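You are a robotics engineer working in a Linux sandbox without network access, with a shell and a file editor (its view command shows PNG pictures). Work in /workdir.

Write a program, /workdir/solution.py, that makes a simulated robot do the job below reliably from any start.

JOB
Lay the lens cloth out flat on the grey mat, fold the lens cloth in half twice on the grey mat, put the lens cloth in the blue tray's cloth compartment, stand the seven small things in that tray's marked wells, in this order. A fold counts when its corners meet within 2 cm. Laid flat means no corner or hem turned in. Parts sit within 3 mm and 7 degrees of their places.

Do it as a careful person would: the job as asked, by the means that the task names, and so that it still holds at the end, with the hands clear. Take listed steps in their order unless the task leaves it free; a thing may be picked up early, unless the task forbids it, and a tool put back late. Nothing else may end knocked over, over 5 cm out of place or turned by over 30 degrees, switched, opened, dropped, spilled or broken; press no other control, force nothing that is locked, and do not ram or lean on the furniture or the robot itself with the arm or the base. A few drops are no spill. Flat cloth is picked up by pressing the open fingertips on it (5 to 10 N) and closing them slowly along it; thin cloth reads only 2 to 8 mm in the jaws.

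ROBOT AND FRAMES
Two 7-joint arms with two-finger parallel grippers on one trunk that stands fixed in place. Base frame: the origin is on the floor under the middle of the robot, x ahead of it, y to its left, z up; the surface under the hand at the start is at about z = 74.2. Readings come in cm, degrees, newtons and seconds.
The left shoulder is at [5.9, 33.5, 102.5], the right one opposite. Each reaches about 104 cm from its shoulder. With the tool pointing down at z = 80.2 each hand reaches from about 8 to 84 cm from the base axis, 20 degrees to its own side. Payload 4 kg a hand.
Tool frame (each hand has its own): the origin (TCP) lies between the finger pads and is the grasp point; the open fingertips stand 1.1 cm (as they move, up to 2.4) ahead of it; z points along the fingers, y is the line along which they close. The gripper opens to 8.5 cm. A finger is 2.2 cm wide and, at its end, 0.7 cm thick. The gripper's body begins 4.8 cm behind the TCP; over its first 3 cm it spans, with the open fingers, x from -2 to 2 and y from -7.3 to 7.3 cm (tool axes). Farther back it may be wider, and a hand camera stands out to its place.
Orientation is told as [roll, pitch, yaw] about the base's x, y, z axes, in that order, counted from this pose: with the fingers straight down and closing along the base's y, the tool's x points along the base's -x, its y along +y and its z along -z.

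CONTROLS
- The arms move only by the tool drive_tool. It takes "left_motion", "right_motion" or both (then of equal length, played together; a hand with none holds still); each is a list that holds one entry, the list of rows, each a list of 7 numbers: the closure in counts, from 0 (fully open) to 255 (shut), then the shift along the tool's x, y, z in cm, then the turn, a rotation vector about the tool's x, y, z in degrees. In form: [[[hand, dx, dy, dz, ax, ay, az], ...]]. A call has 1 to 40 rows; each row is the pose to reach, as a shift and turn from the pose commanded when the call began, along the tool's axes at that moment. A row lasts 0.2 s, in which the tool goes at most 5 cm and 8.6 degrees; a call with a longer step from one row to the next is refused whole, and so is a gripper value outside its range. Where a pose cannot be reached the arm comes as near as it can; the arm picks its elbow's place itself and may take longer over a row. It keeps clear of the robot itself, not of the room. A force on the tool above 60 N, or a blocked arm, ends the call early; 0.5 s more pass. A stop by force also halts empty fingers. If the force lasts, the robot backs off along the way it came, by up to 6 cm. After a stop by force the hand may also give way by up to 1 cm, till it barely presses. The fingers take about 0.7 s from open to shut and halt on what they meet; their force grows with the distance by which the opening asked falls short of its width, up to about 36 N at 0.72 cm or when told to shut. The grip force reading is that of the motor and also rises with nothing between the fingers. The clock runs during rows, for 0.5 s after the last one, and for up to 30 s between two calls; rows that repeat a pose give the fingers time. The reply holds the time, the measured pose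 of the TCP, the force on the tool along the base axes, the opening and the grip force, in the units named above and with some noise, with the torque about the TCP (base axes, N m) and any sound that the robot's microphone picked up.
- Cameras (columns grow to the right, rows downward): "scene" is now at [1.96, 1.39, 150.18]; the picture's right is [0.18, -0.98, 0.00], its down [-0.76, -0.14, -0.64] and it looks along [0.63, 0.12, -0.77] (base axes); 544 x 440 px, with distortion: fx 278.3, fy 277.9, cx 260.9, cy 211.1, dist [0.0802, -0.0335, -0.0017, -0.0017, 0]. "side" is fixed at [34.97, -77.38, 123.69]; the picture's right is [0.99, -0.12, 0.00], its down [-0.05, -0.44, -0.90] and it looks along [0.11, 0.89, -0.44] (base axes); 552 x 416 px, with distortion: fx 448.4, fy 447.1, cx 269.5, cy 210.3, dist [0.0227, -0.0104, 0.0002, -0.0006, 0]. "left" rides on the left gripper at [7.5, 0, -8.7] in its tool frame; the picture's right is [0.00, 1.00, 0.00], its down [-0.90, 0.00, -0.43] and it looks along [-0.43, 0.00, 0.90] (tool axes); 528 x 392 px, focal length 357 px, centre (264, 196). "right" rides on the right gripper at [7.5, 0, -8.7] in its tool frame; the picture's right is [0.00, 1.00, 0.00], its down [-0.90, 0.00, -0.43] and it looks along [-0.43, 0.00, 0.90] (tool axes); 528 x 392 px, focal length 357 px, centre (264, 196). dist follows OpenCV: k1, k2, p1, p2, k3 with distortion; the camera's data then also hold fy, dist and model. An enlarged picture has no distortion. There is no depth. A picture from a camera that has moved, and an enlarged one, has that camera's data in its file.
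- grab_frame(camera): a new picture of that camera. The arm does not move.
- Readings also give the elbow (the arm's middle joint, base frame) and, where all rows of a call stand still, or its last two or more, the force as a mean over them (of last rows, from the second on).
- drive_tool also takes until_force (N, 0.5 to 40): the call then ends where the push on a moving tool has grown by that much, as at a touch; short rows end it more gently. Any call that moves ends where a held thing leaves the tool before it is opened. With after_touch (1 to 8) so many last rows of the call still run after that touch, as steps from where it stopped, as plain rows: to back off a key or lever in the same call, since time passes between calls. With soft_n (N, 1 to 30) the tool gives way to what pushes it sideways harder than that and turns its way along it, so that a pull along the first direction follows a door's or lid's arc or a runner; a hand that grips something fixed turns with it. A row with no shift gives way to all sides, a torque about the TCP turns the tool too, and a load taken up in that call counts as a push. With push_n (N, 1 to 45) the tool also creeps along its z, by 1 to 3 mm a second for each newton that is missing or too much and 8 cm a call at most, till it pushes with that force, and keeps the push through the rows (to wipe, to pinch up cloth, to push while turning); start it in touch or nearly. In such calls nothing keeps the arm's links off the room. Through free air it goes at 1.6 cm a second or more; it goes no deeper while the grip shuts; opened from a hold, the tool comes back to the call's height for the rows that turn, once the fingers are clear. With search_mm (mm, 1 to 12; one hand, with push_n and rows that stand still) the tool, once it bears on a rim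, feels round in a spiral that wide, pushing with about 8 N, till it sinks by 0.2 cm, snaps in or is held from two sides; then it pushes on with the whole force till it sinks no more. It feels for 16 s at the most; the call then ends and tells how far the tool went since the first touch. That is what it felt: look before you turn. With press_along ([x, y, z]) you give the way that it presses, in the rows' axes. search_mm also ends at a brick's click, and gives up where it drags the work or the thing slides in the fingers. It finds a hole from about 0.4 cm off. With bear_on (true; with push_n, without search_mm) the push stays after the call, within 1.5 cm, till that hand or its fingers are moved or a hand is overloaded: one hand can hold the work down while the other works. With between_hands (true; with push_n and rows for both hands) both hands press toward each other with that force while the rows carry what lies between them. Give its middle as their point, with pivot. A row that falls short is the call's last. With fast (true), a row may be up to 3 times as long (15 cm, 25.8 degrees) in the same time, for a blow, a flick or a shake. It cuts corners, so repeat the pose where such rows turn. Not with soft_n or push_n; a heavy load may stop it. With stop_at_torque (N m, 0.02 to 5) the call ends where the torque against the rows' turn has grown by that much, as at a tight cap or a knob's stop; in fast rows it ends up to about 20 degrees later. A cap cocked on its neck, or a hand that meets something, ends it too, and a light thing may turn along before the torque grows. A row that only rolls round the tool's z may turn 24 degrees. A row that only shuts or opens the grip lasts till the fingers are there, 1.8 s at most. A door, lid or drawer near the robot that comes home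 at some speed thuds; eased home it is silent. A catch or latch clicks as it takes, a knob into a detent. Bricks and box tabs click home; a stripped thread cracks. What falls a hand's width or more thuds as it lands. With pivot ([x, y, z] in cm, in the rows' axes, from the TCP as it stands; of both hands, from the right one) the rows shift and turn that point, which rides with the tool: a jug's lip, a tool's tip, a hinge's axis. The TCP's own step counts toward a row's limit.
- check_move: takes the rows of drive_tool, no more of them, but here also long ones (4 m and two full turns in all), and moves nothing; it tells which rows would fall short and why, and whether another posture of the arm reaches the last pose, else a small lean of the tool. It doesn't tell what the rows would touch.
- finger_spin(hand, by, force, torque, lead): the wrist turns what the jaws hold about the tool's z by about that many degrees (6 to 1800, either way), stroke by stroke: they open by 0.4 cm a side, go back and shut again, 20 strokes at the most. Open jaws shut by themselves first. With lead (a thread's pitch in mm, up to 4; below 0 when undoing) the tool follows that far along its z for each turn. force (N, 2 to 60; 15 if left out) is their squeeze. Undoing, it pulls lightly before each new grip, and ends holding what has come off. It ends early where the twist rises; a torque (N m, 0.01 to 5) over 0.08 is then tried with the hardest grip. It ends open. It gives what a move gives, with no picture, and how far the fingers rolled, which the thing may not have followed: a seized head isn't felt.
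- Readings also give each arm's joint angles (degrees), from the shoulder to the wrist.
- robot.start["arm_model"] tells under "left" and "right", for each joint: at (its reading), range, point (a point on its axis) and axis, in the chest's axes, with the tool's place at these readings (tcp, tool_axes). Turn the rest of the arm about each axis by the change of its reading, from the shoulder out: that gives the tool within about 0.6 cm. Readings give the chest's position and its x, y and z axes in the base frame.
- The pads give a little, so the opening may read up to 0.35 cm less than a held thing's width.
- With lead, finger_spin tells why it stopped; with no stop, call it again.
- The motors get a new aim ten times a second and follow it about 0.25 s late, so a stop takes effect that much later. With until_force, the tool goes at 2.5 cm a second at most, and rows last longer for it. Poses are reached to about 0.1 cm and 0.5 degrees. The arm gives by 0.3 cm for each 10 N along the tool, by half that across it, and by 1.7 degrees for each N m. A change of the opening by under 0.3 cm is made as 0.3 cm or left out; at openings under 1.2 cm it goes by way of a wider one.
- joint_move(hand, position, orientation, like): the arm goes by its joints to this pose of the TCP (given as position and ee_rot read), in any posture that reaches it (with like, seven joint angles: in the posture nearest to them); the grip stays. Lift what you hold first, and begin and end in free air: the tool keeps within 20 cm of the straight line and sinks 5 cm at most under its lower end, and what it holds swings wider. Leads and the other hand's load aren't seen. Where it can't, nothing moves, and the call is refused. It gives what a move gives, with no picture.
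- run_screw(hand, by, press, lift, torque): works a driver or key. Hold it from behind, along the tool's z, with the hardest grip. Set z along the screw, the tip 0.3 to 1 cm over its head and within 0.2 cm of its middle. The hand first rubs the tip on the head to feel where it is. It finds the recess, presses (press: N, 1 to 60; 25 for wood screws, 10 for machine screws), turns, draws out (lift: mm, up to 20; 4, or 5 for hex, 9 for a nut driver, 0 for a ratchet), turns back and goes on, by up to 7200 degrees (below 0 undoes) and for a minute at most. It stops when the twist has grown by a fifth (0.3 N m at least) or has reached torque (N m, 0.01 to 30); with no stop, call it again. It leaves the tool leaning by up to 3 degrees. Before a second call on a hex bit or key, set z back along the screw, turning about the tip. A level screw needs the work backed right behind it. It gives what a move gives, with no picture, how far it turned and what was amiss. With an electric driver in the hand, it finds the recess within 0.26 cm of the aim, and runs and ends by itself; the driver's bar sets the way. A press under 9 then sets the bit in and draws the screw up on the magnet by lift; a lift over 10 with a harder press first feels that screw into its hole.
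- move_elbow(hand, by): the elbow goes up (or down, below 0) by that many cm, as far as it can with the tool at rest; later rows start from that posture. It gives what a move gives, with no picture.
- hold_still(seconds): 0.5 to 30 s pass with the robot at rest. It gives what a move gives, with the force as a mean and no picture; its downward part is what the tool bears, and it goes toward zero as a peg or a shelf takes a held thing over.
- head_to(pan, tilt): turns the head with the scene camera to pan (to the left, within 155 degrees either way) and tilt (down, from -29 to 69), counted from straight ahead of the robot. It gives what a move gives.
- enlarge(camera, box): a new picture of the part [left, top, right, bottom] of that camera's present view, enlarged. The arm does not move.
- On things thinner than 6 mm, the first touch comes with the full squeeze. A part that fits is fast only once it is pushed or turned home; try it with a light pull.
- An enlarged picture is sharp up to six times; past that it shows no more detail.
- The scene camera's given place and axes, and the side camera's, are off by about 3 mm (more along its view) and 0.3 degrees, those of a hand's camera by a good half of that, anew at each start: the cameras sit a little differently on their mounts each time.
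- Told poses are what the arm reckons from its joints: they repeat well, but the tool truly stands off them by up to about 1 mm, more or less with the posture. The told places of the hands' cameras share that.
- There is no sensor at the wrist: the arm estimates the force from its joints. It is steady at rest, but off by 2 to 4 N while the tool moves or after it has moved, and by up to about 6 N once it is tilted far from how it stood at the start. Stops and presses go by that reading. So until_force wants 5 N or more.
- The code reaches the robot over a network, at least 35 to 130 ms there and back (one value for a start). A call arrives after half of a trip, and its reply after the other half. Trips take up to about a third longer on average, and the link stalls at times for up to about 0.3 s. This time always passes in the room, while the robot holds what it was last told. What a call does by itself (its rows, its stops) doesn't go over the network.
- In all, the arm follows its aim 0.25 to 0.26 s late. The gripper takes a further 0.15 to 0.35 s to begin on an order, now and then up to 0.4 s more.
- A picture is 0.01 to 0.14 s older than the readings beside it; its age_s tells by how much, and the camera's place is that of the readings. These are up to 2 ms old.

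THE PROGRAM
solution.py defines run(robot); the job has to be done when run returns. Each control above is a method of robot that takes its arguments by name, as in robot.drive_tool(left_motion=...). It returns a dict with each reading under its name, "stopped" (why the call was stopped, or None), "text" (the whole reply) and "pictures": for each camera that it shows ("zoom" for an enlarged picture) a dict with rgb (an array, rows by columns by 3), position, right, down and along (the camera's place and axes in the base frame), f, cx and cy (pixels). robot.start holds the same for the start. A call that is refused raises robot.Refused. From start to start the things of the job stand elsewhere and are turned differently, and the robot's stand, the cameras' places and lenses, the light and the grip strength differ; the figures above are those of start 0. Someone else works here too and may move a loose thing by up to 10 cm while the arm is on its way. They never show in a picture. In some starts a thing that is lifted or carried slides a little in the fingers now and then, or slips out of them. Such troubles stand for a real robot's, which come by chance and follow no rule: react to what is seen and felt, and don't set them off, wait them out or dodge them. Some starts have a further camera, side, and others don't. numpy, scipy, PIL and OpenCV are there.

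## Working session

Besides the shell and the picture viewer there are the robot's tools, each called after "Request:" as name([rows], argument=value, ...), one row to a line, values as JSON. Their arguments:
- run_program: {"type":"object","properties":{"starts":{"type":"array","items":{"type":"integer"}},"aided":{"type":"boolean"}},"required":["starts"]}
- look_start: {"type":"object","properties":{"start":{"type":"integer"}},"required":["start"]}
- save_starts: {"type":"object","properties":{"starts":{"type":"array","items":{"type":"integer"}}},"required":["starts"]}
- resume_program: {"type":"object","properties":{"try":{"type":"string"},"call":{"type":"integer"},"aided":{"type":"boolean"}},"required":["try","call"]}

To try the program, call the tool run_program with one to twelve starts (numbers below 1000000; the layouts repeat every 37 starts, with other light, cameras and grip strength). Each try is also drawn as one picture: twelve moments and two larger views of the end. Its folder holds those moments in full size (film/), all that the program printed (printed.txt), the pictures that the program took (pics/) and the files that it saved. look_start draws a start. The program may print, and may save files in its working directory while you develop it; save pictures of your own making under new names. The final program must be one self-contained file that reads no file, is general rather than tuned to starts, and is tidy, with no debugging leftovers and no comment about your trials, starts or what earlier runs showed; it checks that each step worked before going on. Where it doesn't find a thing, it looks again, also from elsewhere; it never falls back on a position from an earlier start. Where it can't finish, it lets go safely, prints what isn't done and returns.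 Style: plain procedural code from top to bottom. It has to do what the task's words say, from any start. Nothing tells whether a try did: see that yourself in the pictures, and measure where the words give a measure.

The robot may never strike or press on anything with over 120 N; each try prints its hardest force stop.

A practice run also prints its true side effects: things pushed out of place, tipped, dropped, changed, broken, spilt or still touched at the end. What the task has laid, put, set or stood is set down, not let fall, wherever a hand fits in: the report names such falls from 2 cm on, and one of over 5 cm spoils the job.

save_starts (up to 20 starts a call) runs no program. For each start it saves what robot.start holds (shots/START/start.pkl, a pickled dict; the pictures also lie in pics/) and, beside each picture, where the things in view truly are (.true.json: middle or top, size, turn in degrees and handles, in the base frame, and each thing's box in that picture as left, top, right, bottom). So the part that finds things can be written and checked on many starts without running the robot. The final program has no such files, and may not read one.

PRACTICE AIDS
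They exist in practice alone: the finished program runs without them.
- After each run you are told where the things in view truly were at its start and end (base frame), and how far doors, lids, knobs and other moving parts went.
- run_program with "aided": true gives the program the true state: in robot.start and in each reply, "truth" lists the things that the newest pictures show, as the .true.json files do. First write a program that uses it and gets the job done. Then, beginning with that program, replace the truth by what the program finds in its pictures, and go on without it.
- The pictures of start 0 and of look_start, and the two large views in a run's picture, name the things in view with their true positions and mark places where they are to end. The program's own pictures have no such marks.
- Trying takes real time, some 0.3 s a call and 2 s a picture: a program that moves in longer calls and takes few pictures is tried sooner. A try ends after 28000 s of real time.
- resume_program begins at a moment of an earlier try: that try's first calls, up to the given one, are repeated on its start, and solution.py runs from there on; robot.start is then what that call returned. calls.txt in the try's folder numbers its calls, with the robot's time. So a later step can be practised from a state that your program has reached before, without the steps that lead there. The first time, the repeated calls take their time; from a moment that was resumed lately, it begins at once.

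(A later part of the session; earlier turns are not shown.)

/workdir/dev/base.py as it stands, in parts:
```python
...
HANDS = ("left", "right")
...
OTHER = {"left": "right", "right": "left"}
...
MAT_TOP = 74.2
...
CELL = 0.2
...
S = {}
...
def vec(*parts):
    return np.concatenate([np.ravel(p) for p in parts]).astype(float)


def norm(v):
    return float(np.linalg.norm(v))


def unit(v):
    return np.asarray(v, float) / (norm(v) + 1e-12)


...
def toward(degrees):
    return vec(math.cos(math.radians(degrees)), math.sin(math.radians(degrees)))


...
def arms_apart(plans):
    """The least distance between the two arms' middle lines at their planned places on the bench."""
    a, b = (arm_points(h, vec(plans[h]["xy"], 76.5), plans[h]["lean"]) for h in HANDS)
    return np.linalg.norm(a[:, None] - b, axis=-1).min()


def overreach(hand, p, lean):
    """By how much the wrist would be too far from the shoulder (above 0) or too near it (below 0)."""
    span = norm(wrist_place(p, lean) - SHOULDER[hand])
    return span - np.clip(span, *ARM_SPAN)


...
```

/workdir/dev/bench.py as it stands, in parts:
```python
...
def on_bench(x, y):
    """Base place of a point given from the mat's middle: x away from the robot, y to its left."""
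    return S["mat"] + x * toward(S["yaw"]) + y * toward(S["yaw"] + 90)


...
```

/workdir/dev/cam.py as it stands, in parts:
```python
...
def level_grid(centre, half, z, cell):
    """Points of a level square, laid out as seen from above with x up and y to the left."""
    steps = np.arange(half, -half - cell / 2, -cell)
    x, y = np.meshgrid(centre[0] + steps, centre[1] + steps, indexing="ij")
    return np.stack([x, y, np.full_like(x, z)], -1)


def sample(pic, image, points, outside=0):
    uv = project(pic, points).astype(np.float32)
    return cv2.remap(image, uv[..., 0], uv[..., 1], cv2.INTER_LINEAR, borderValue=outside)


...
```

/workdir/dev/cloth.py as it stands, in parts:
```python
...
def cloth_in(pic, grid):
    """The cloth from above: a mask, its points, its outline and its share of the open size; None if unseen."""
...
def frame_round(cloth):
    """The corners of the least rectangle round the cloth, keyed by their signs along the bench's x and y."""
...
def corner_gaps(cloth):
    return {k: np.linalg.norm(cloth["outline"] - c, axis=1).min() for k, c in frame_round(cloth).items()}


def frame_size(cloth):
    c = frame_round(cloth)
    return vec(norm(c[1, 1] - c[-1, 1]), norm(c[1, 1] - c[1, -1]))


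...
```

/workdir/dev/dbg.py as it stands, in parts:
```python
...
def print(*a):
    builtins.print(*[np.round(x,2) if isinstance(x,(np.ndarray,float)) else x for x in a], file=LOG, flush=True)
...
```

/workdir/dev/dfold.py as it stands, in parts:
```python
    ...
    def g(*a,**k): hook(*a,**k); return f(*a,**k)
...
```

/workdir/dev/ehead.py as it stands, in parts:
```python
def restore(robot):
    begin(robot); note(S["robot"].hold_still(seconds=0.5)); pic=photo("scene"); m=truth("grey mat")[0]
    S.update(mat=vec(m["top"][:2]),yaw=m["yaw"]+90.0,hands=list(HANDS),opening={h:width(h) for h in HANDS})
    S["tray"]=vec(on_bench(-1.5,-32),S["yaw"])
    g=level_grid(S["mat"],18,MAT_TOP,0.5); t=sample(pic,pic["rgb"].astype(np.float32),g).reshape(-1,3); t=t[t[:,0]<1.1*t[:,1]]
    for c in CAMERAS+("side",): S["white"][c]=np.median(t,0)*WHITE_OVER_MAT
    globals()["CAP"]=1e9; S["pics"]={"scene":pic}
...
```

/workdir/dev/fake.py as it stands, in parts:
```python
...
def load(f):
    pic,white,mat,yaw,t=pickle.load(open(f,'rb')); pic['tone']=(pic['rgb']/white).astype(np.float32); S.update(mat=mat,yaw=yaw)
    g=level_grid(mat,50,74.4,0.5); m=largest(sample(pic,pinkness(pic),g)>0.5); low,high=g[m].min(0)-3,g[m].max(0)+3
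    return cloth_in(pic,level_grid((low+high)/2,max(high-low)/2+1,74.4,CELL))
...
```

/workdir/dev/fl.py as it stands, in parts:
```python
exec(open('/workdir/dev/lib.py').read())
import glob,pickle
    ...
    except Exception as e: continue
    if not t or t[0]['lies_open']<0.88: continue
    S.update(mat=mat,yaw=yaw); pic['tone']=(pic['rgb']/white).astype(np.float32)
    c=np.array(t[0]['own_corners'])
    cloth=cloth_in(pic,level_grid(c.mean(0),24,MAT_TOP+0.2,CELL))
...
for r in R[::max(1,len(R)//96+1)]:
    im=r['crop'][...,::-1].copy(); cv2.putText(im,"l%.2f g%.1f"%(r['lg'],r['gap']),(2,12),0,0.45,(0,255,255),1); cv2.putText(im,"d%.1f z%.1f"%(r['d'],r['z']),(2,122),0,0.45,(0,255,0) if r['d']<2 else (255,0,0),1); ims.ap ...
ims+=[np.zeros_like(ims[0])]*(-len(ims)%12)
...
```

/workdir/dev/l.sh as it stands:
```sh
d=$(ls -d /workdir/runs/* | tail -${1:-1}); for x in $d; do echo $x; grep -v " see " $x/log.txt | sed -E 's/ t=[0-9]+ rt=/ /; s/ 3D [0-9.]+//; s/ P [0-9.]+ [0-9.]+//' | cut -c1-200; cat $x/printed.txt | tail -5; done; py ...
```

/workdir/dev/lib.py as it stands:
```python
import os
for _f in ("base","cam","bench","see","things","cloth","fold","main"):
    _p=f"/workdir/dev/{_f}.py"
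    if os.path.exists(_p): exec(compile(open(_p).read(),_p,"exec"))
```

View /tmp/a.png

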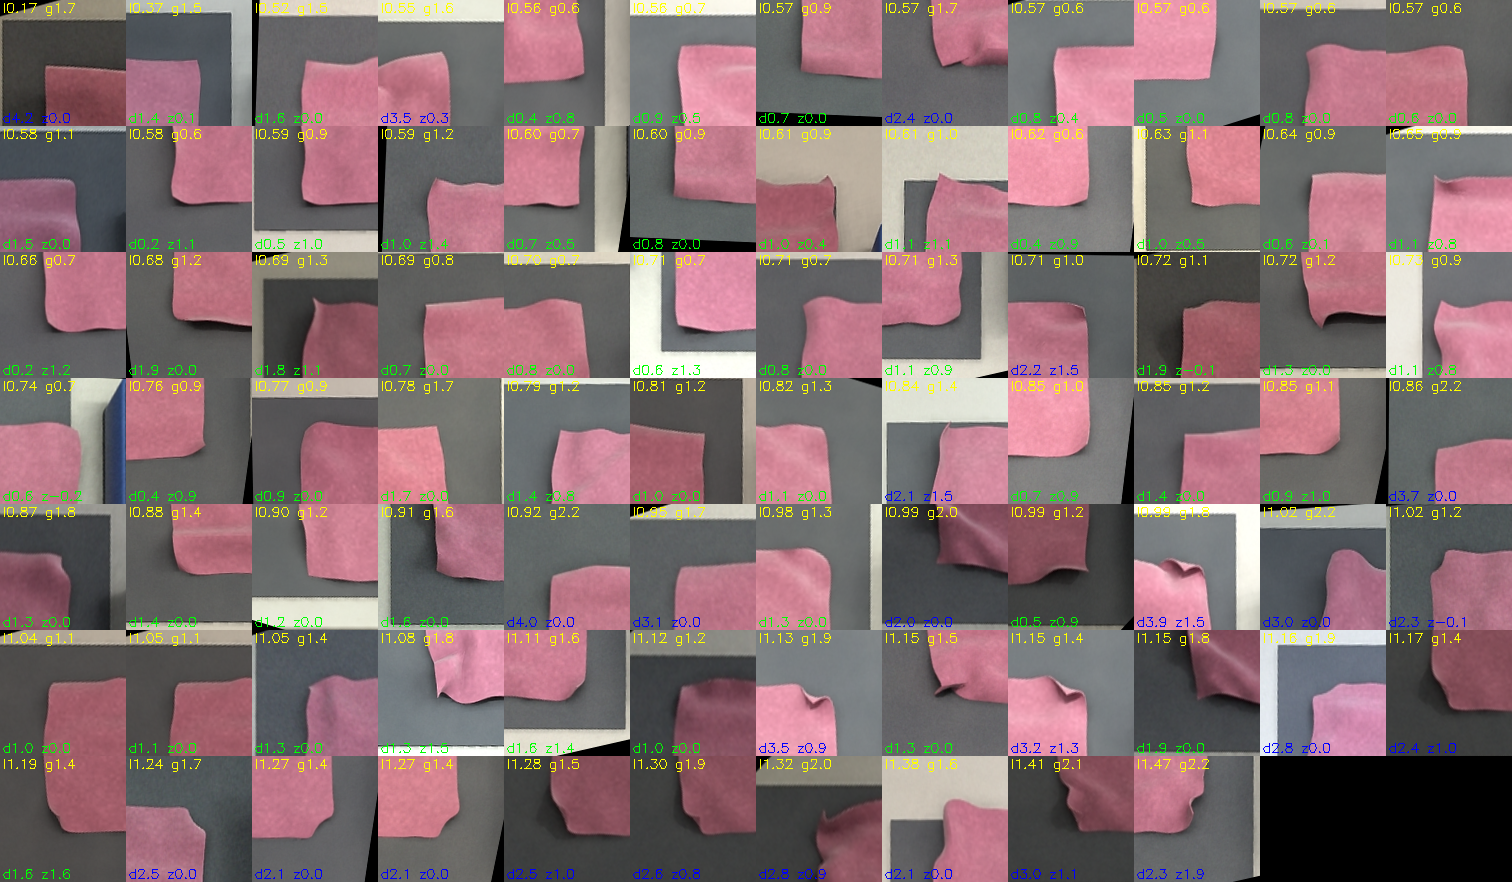

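```bash
cd /workdir; cat dev/vs.py; python3 dev/vs.py 071_start388 200 :48; cp /tmp/a.png /tmp/b.png; python3 dev/vs.py 071_start395 200 :48; for s in 388 395; do echo $s; grep -E "see|two:|drag|brush|FLAT|RESULT" runs/071_start$s/log.txt | sed -E 's/ t=[0-9]+ rt=/ /; s/\[\[.*//' | awk '{printf "%s", ($3=="see"? "\n" $4" "$6: " | "$1" "$2" "$3" "$4)}' | cut -c1-120; done
```

```text
import sys,glob,numpy as np,cv2
run=sys.argv[1]; w=int(sys.argv[2]) if len(sys.argv)>2 else 170; sl=sys.argv[3] if len(sys.argv)>3 else ':9'; pat=sys.argv[4] if len(sys.argv)>4 else 'v*.png'
rows=[]
for d in sorted(sum([glob.glob(f'/workdir/runs/{r}*' if '_' not in r else f'/workdir/runs/{r}') for r in run.split(',')],[])):
    fs=eval('sorted(glob.glob(d+"/"+pat))['+sl+']')
    ims=[cv2.resize(cv2.imread(f),(w,w),interpolation=cv2.INTER_AREA) for f in fs]
    if ims: cv2.putText(ims[0],d.split('start')[1],(3,w-5),0,0.6,(255,255,0),2); rows.append(ims)
n=max(map(len,rows))
if len(rows)==1 and n>5:
    r=rows[0]; n=1600//w; rows=[r[i:i+n] for i in range(0,len(r),n)]
cv2.imwrite('/tmp/a.png',np.vstack([np.hstack(r+[np.zeros((w,w,3),np.uint8)]*(n-len(r))) for r in rows]))
388

1 0.27
2 0.54 | two: -12.74 -1 17
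3 0.68 | drag   
4 0.74 | drag   
5 0.78 | drag   
6 0.79 | two: -0.7 1 17
7 0.66 | two: -0.26 -1 17
8 0.62 | two: 3.41 1 17
9 0.72 | drag   
10 0.8 | drag   
11 0.78 | drag   
12 0.79 | drag   
13 0.8 | brush (-1, 1) 0.29
14 0.75 | brush (1, 1) 0.29
15 0.8 | drag   
16 0.82 | drag   
17 0.82 | drag   
18 0.82 | brush (-1, 1) 0.16
19 0.77 | drag   
20 0.77 | two: 5.12 -1 17
21 0.63 | two: 85.7 1 17
22 0.78 | drag   
23 0.84 | drag   
24 0.85 | drag   
25 0.85 | drag   
26 0.87 | drag   
27 0.94 | two: -3.66 -1 17
28 0.88 | drag   
29 0.96 | #325 2007 FLAT [
30 0.48 | #384 2243 RESULT False
31 0.48 | two: 13.38 -1 17
32 0.68 | drag   
33 0.93 | drag   
34 0.93 | brush (1, 1) 0.29
35 0.94 | brush (-1, -1) 0.29
36 0.94 | drag   
37 0.97 | brush (1, 1) 0.16
38 0.92 | two: -0.14 1 17
39 0.87 | drag   
40 0.97 | #476 2722 FLAT [
41 0.47 | #499 2814 RESULT False
42 0.47 | two: -1.28 -1 17
43 0.75 | drag   
44 0.87 | brush (1, 1) 0.29
45 0.87 | drag   
46 0.91
395

1 0.2
2 0.35 | two: 35.52 -1 17
3 0.75 | drag   
4 0.77 | drag   
5 0.84 | drag   
6 0.87 | drag   
7 0.93 | brush (1, 1) 0.29
8 0.94 | two: 4.38 1 17
9 0.92 | drag   
10 0.98 | #128 763 FLAT [
11 0.47
12 0.47
13 0.39 | #183 1019 RESULT False
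14 0.39 | two: -3.42 -1 17
15 0.44 | two: 2.3 1 17
16 0.43 | two: 87.27 1 4.0
17 0.54 | two: -37.49 -1 17
18 0.41 | two: -55.11 1 4.0
19 0.65 | two: -23.87 -1 17
20 0.71 | drag   
21 0.89 | brush (-1, 1) 0.29
22 0.88 | drag   
23 0.96 | drag   
24 0.96 | brush (-1, 1) 0.16
25 0.93 | two: -0.42 1 17
26 0.87 | drag   
27 0.96 | brush (-1, 1) 0.29
28 0.95 | drag   
29 0.97 | drag   
30 0.96 | brush (-1, 1) 0.16
31 0.93 | two: 10.69 -1 17
32 0.75 | drag   
33 0.89 | brush (-1, 1) 0.29
34 0.88 | drag   
35 0.89 | brush (-1, 1) 0.16
36 0.82 | drag   
37 0.8
38 0.77 | two: -8.95 1 17
39 0.89 | drag   
40 0.94 | brush (-1, 1) 0.29
41 0.91 | drag   
42 0.85
```

View /tmp/b.png

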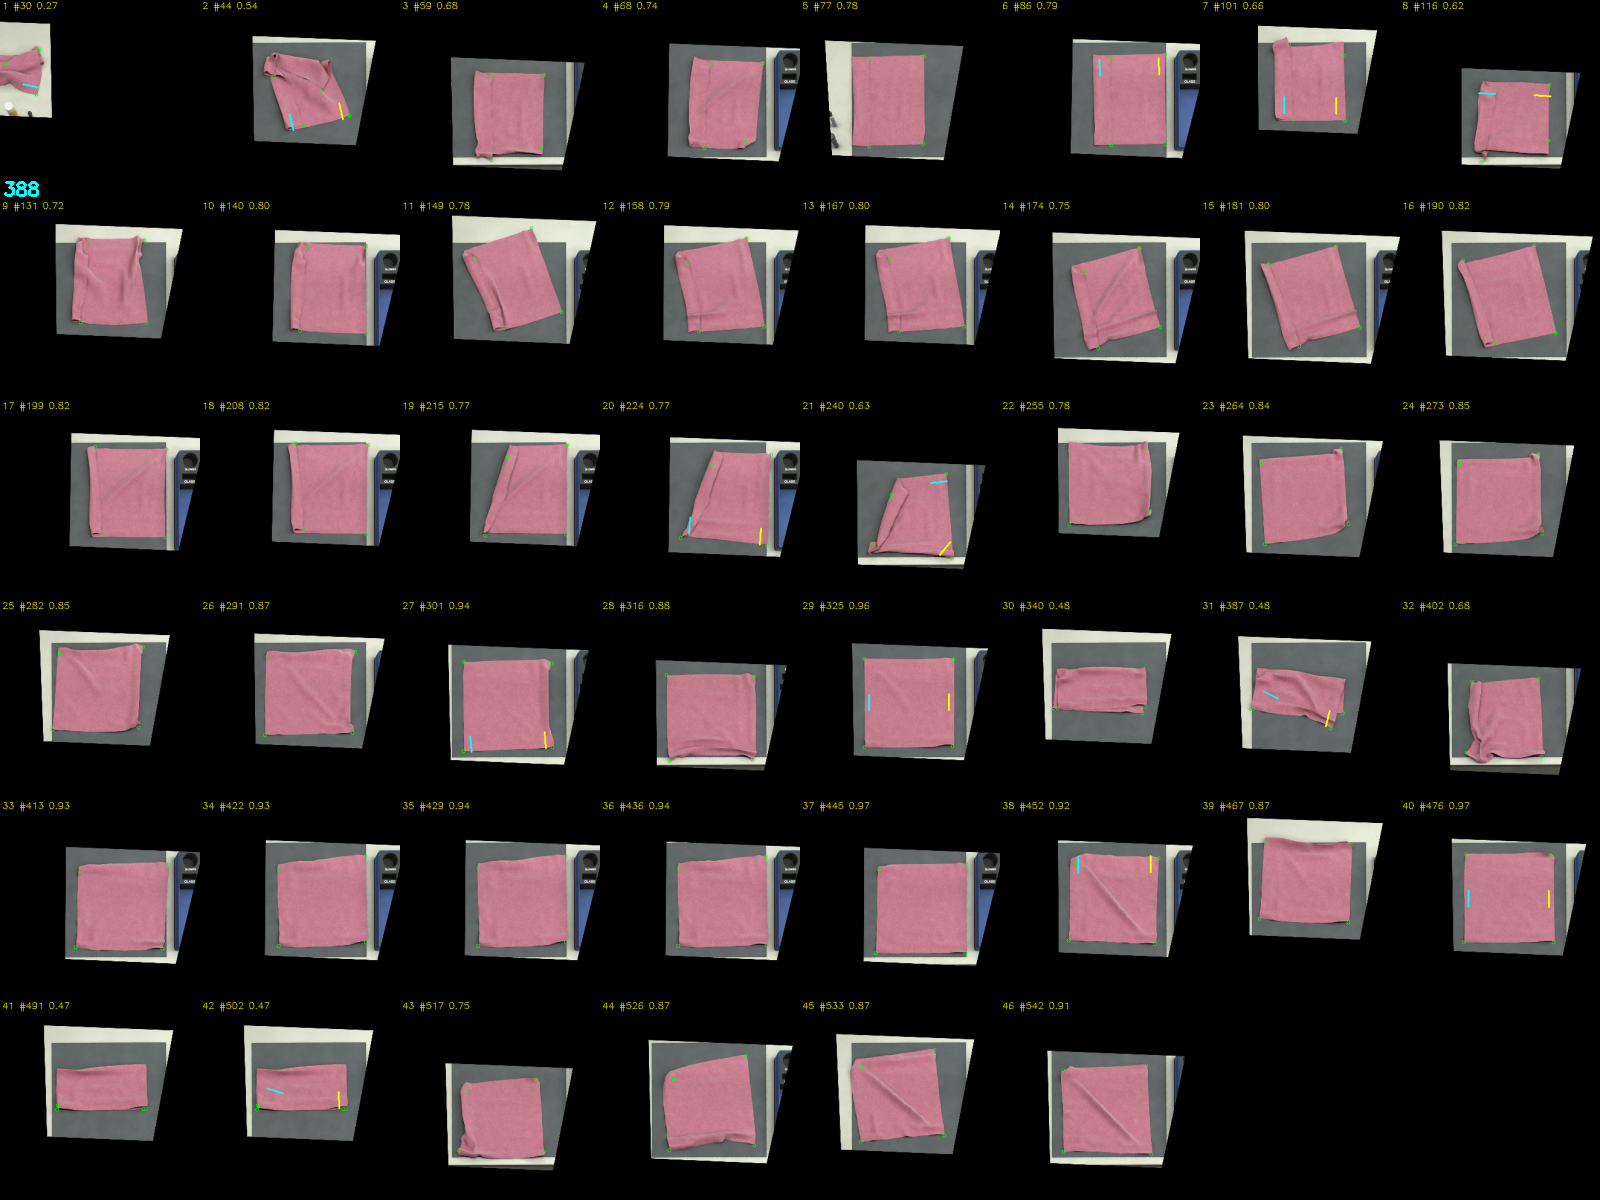

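View /tmp/a.png

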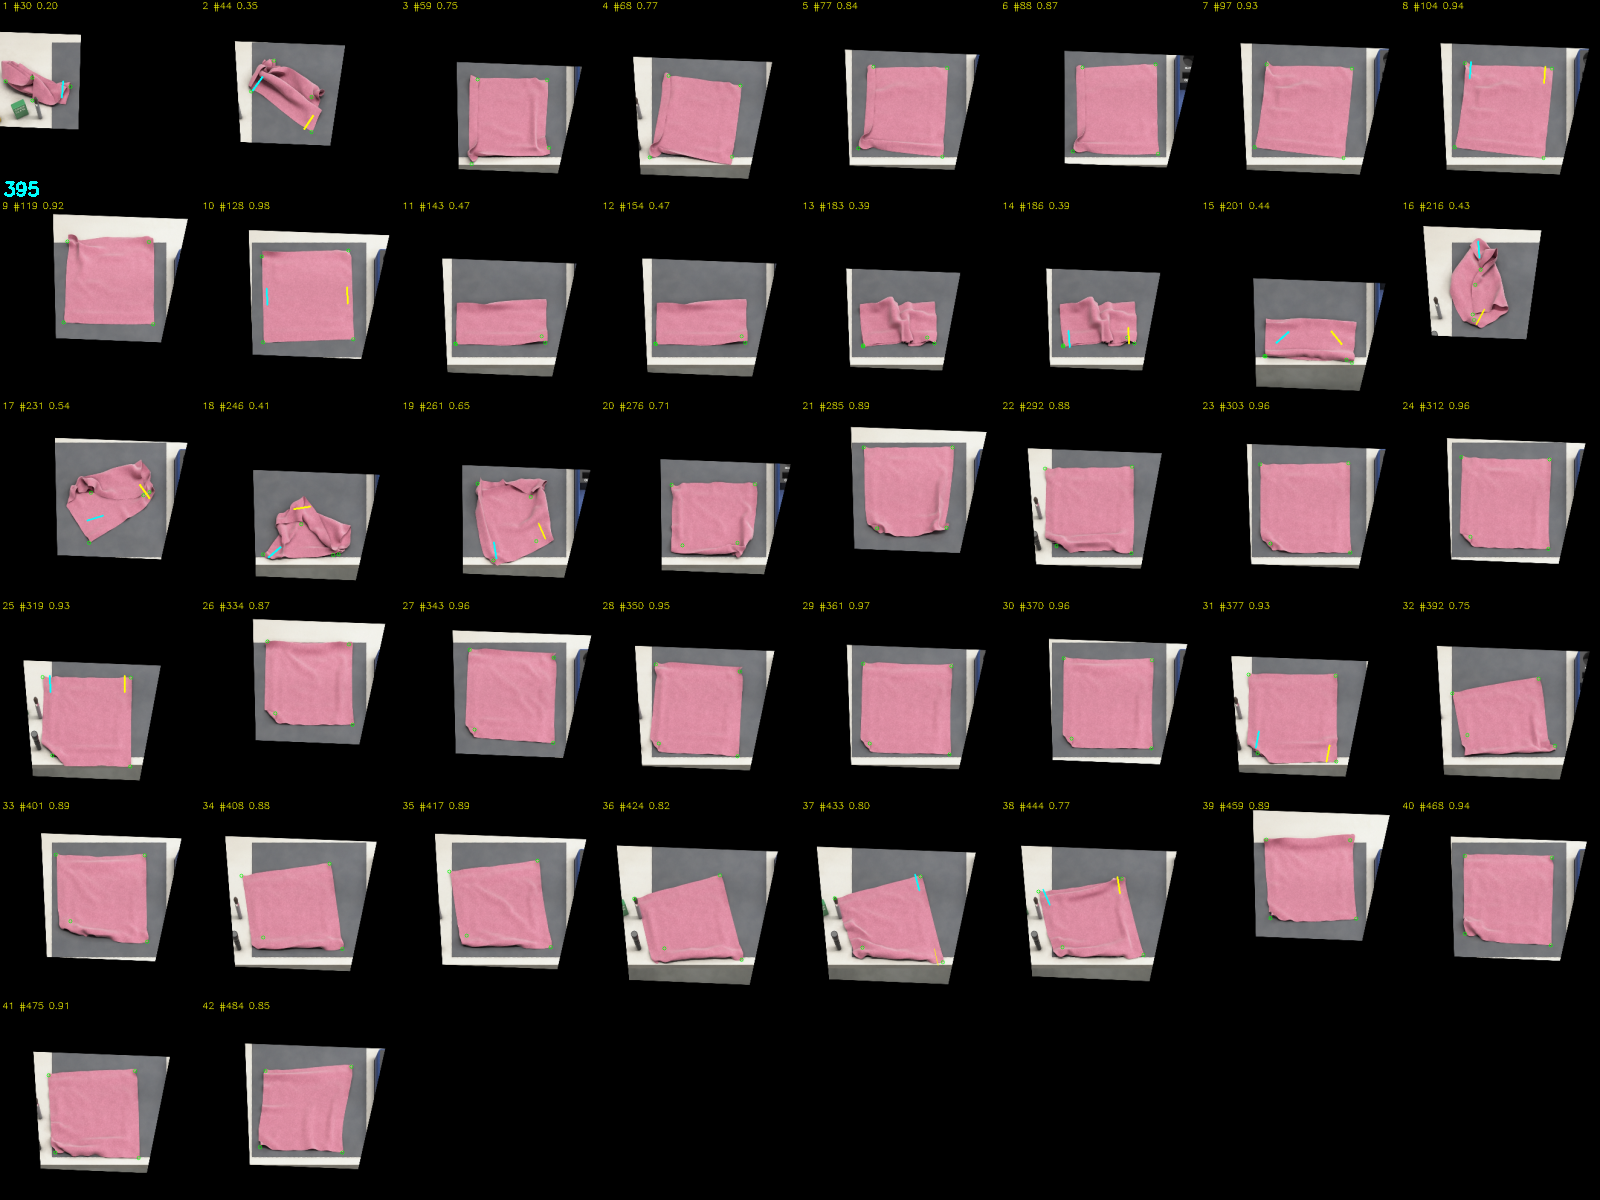

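```bash
cd /workdir; cat > dev/fl2.py <<'EOF'
exec(open('/workdir/dev/lib.py').read())
import glob,pickle,json
rows=[]
for f in sorted(glob.glob('/workdir/runs/0[4-9]*/c[0-9]*.pkl')):
    try: pic,white,mat,yaw,t=pickle.load(open(f,'rb'))
    except Exception as e: continue
    if not t or t[0]['lies_open']<0.8: continue
    S.update(mat=mat,yaw=yaw); pic['tone']=(pic['rgb']/white).astype(np.float32)
    c=np.array(t[0]['own_corners'])
    cloth=cloth_in(pic,level_grid(c.mean(0),24,MAT_TOP+0.2,CELL))
    if cloth is None or cloth['share']<0.85 or min(frame_size(cloth))<28.5: continue
    fr=frame_round(cloth); g=corner_gaps(cloth)
    for k,q in fr.items():
        if not 1.5<g[k]<6: continue
        j=np.argmin(np.linalg.norm(c[:,:2]-q,axis=1))
        rel=cloth['relief'][np.linalg.norm(cloth['points']-q,axis=1)<2*g[k]+1.5].mean()
        rows.append((rel,g[k],norm(c[j,:2]-q),c[j,2]-74.3,sample(pic,pic['rgb'],level_grid(q+3.5*unit(cloth['middle']-q),6.25,MAT_TOP+0.2,0.1))))
rows.sort(key=lambda r:r[0]); print(len(rows)); ims=[]
for r in rows[::len(rows)//96+1]:
    im=r[4][...,::-1].copy(); cv2.putText(im,"r%.1f g%.1f"%r[:2],(2,12),0,0.45,(0,255,255),1); cv2.putText(im,"d%.1f z%.1f"%r[2:4],(2,122),0,0.45,(0,255,0) if r[3]>0.15 else (255,0,0),1); ims.append(im)
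ims+=[np.zeros_like(ims[0])]*(-len(ims)%12)
cv2.imwrite('/tmp/a.png',np.vstack([np.hstack(ims[i:i+12]) for i in range(0,len(ims),12)]))
EOF
python3 dev/fl2.py; cat > dev/reach2.py <<'EOF'
exec(open('/workdir/dev/lib.py').read())
import glob,json
for s in range(37):
    T=[t for f in glob.glob(f'/workdir/shots/{s}/pics/*scene.true.json') for t in (lambda j:j if isinstance(j,list) else j.get('things',[]))(json.load(open(f))) if t['name']=='grey mat']
    if not T: print(s,'-'); continue
    m=T[0]; S.update(mat=vec(m['top'][:2]),yaw=m['yaw']+90.0); A,L=toward(S['yaw']),toward(S['yaw']+90)
    x=np.clip(51-S['mat'][0],-2,12); y=np.clip(-S['mat'][1]/4,-1,2.5); out=[]
    for near in HANDS:
        far=OTHER[near]; o=[]
        for h,xx,poses in ((near,x-11.5,((y+3,0,3),(y+3,1.2,33),(y+3,18,25),(15,18,25),(-4,1.3,25))),(far,x-3,((y+3,0,-3),(y+3,18,-22),(15,18,-22),(-4,1.3,-22)))):
            o.append([round(overreach(h,vec(on_bench(xx,yy),76.5+z),l*A)) for yy,z,l in poses])
        out.append("%s %s ap %.0f"%(near[0],str(o).replace(' ',''),arms_apart({near:dict(xy=on_bench(x-11.5,y+3),lean=33*A),far:dict(xy=on_bench(x-3,y+3),lean=-3*A)})))
    print(s,S['mat'],round(S['yaw']),*out,sep='  ')
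EOF
python3 dev/reach2.py
```

```text
261
0  [51.5  9.5]  0  l [[0,0,0,0,0],[0,2,10,0]] ap 13  r [[0,0,0,0,0],[0,0,0,0]] ap 13
1  [51.5 -0.5]  0  l [[0,0,0,0,0],[0,0,4,0]] ap 13  r [[0,0,0,0,0],[0,0,0,0]] ap 13
2  [51.5  4.5]  0  l [[0,0,0,0,0],[0,0,7,0]] ap 13  r [[0,0,0,0,0],[0,0,0,0]] ap 13
3  [51.5 -5.5]  0  l [[0,0,0,0,0],[0,0,0,0]] ap 13  r [[0,0,0,0,0],[0,0,0,0]] ap 13
4  [46.5 -5.5]  0  l [[0,0,0,0,0],[0,0,0,0]] ap 13  r [[0,0,0,0,0],[0,0,0,0]] ap 13
5  [ 46.7 -61.5]  -45  l [[22,8,13,10,15],[0,0,0,0]] ap 15  r [[0,0,0,0,0],[33,44,42,45]] ap 5
6  [ 61.5 -15.5]  0  l [[0,0,0,0,0],[0,0,2,0]] ap 13  r [[0,0,0,0,0],[0,7,3,10]] ap 13
7  [ 56.5 -10.5]  0  l [[0,0,0,0,0],[0,0,0,0]] ap 13  r [[0,0,0,0,0],[0,1,0,3]] ap 13
8  [51.5  9.5]  0  l [[0,0,0,0,0],[0,2,10,0]] ap 13  r [[0,0,0,0,0],[0,0,0,0]] ap 13
9  [ 61.5 -15.5]  0  l [[0,0,0,0,0],[0,0,2,0]] ap 13  r [[0,0,0,0,0],[0,7,3,10]] ap 13
10  [56.5 -5.5]  0  l [[0,0,0,0,0],[0,0,3,0]] ap 13  r [[0,0,0,0,0],[0,0,0,0]] ap 13
11  [ 46.5 -10.5]  0  l [[0,0,0,0,0],[0,0,0,0]] ap 13  r [[0,0,0,0,0],[0,0,0,1]] ap 13
12  [51.5 -5.5]  0  l [[0,0,0,0,0],[0,0,0,0]] ap 13  r [[0,0,0,0,0],[0,0,0,0]] ap 13
13  [ 51.5 -25.5]  0  l [[0,0,0,0,0],[0,0,0,0]] ap 13  r [[0,-4,0,0,-4],[0,7,1,11]] ap 12
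14  [ 46.5 -10.5]  0  l [[0,0,0,0,0],[0,0,0,0]] ap 13  r [[0,0,0,0,0],[0,0,0,1]] ap 13
15  [51.5  4.5]  0  l [[0,0,0,0,0],[0,0,7,0]] ap 13  r [[0,0,0,0,0],[0,0,0,0]] ap 13
16  [41.5  4.5]  0  l [[0,0,0,0,0],[0,0,7,0]] ap 13  r [[0,0,0,0,0],[0,0,0,0]] ap 13
17  [41.5  4.5]  0  l [[0,0,0,0,0],[0,0,7,0]] ap 13  r [[0,0,0,0,0],[0,0,0,0]] ap 13
18  [ 41.5 -10.5]  0  l [[0,0,0,0,0],[0,0,0,0]] ap 13  r [[0,0,0,0,0],[0,0,0,1]] ap 13
19  [41.5  4.5]  0  l [[0,0,0,0,0],[0,0,7,0]] ap 13  r [[0,0,0,0,0],[0,0,0,0]] ap 13
20  [56.5 -5.5]  0  l [[0,0,0,0,0],[0,0,3,0]] ap 13  r [[0,0,0,0,0],[0,0,0,0]] ap 13
21  [46.5  9.5]  0  l [[0,0,0,0,0],[0,2,10,0]] ap 13  r [[0,0,0,0,0],[0,0,0,0]] ap 13
22  [ 41.5 -10.5]  0  l [[0,0,0,0,0],[0,0,0,0]] ap 13  r [[0,0,0,0,0],[0,0,0,1]] ap 13
23  [46.5  4.5]  0  l [[0,0,0,0,0],[0,0,7,0]] ap 13  r [[0,0,0,0,0],[0,0,0,0]] ap 13
24  [56.5 -5.5]  0  l [[0,0,0,0,0],[0,0,3,0]] ap 13  r [[0,0,0,0,0],[0,0,0,0]] ap 13
25  [ 56.5 -10.5]  0  l [[0,0,0,0,0],[0,0,0,0]] ap 13  r [[0,0,0,0,0],[0,1,0,3]] ap 13
26  [41.5 -5.5]  0  l [[0,0,0,0,0],[0,0,0,0]] ap 13  r [[0,0,0,0,0],[0,0,0,0]] ap 13
27  [51.5 -5.5]  0  l [[0,0,0,0,0],[0,0,0,0]] ap 13  r [[0,0,0,0,0],[0,0,0,0]] ap 13
28  [46.5  4.5]  0  l [[0,0,0,0,0],[0,0,7,0]] ap 13  r [[0,0,0,0,0],[0,0,0,0]] ap 13
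29  [51.5 -5.5]  0  l [[0,0,0,0,0],[0,0,0,0]] ap 13  r [[0,0,0,0,0],[0,0,0,0]] ap 13
30  [41.5 -0.5]  0  l [[0,0,0,0,0],[0,0,4,0]] ap 13  r [[0,0,0,0,0],[0,0,0,0]] ap 13
31  [41.5 -5.5]  0  l [[0,0,0,0,0],[0,0,0,0]] ap 13  r [[0,0,0,0,0],[0,0,0,0]] ap 13
32  [51.5 -0.5]  0  l [[0,0,0,0,0],[0,0,4,0]] ap 13  r [[0,0,0,0,0],[0,0,0,0]] ap 13
33  [46.5 -5.5]  0  l [[0,0,0,0,0],[0,0,0,0]] ap 13  r [[0,0,0,0,0],[0,0,0,0]] ap 13
34  [51.5 -0.5]  0  l [[0,0,0,0,0],[0,0,4,0]] ap 13  r [[0,0,0,0,0],[0,0,0,0]] ap 13
35  [ 41.5 -10.5]  0  l [[0,0,0,0,0],[0,0,0,0]] ap 13  r [[0,0,0,0,0],[0,0,0,1]] ap 13
36  [ 56.5 -10.5]  0  l [[0,0,0,0,0],[0,0,0,0]] ap 13  r [[0,0,0,0,0],[0,1,0,3]] ap 13
```

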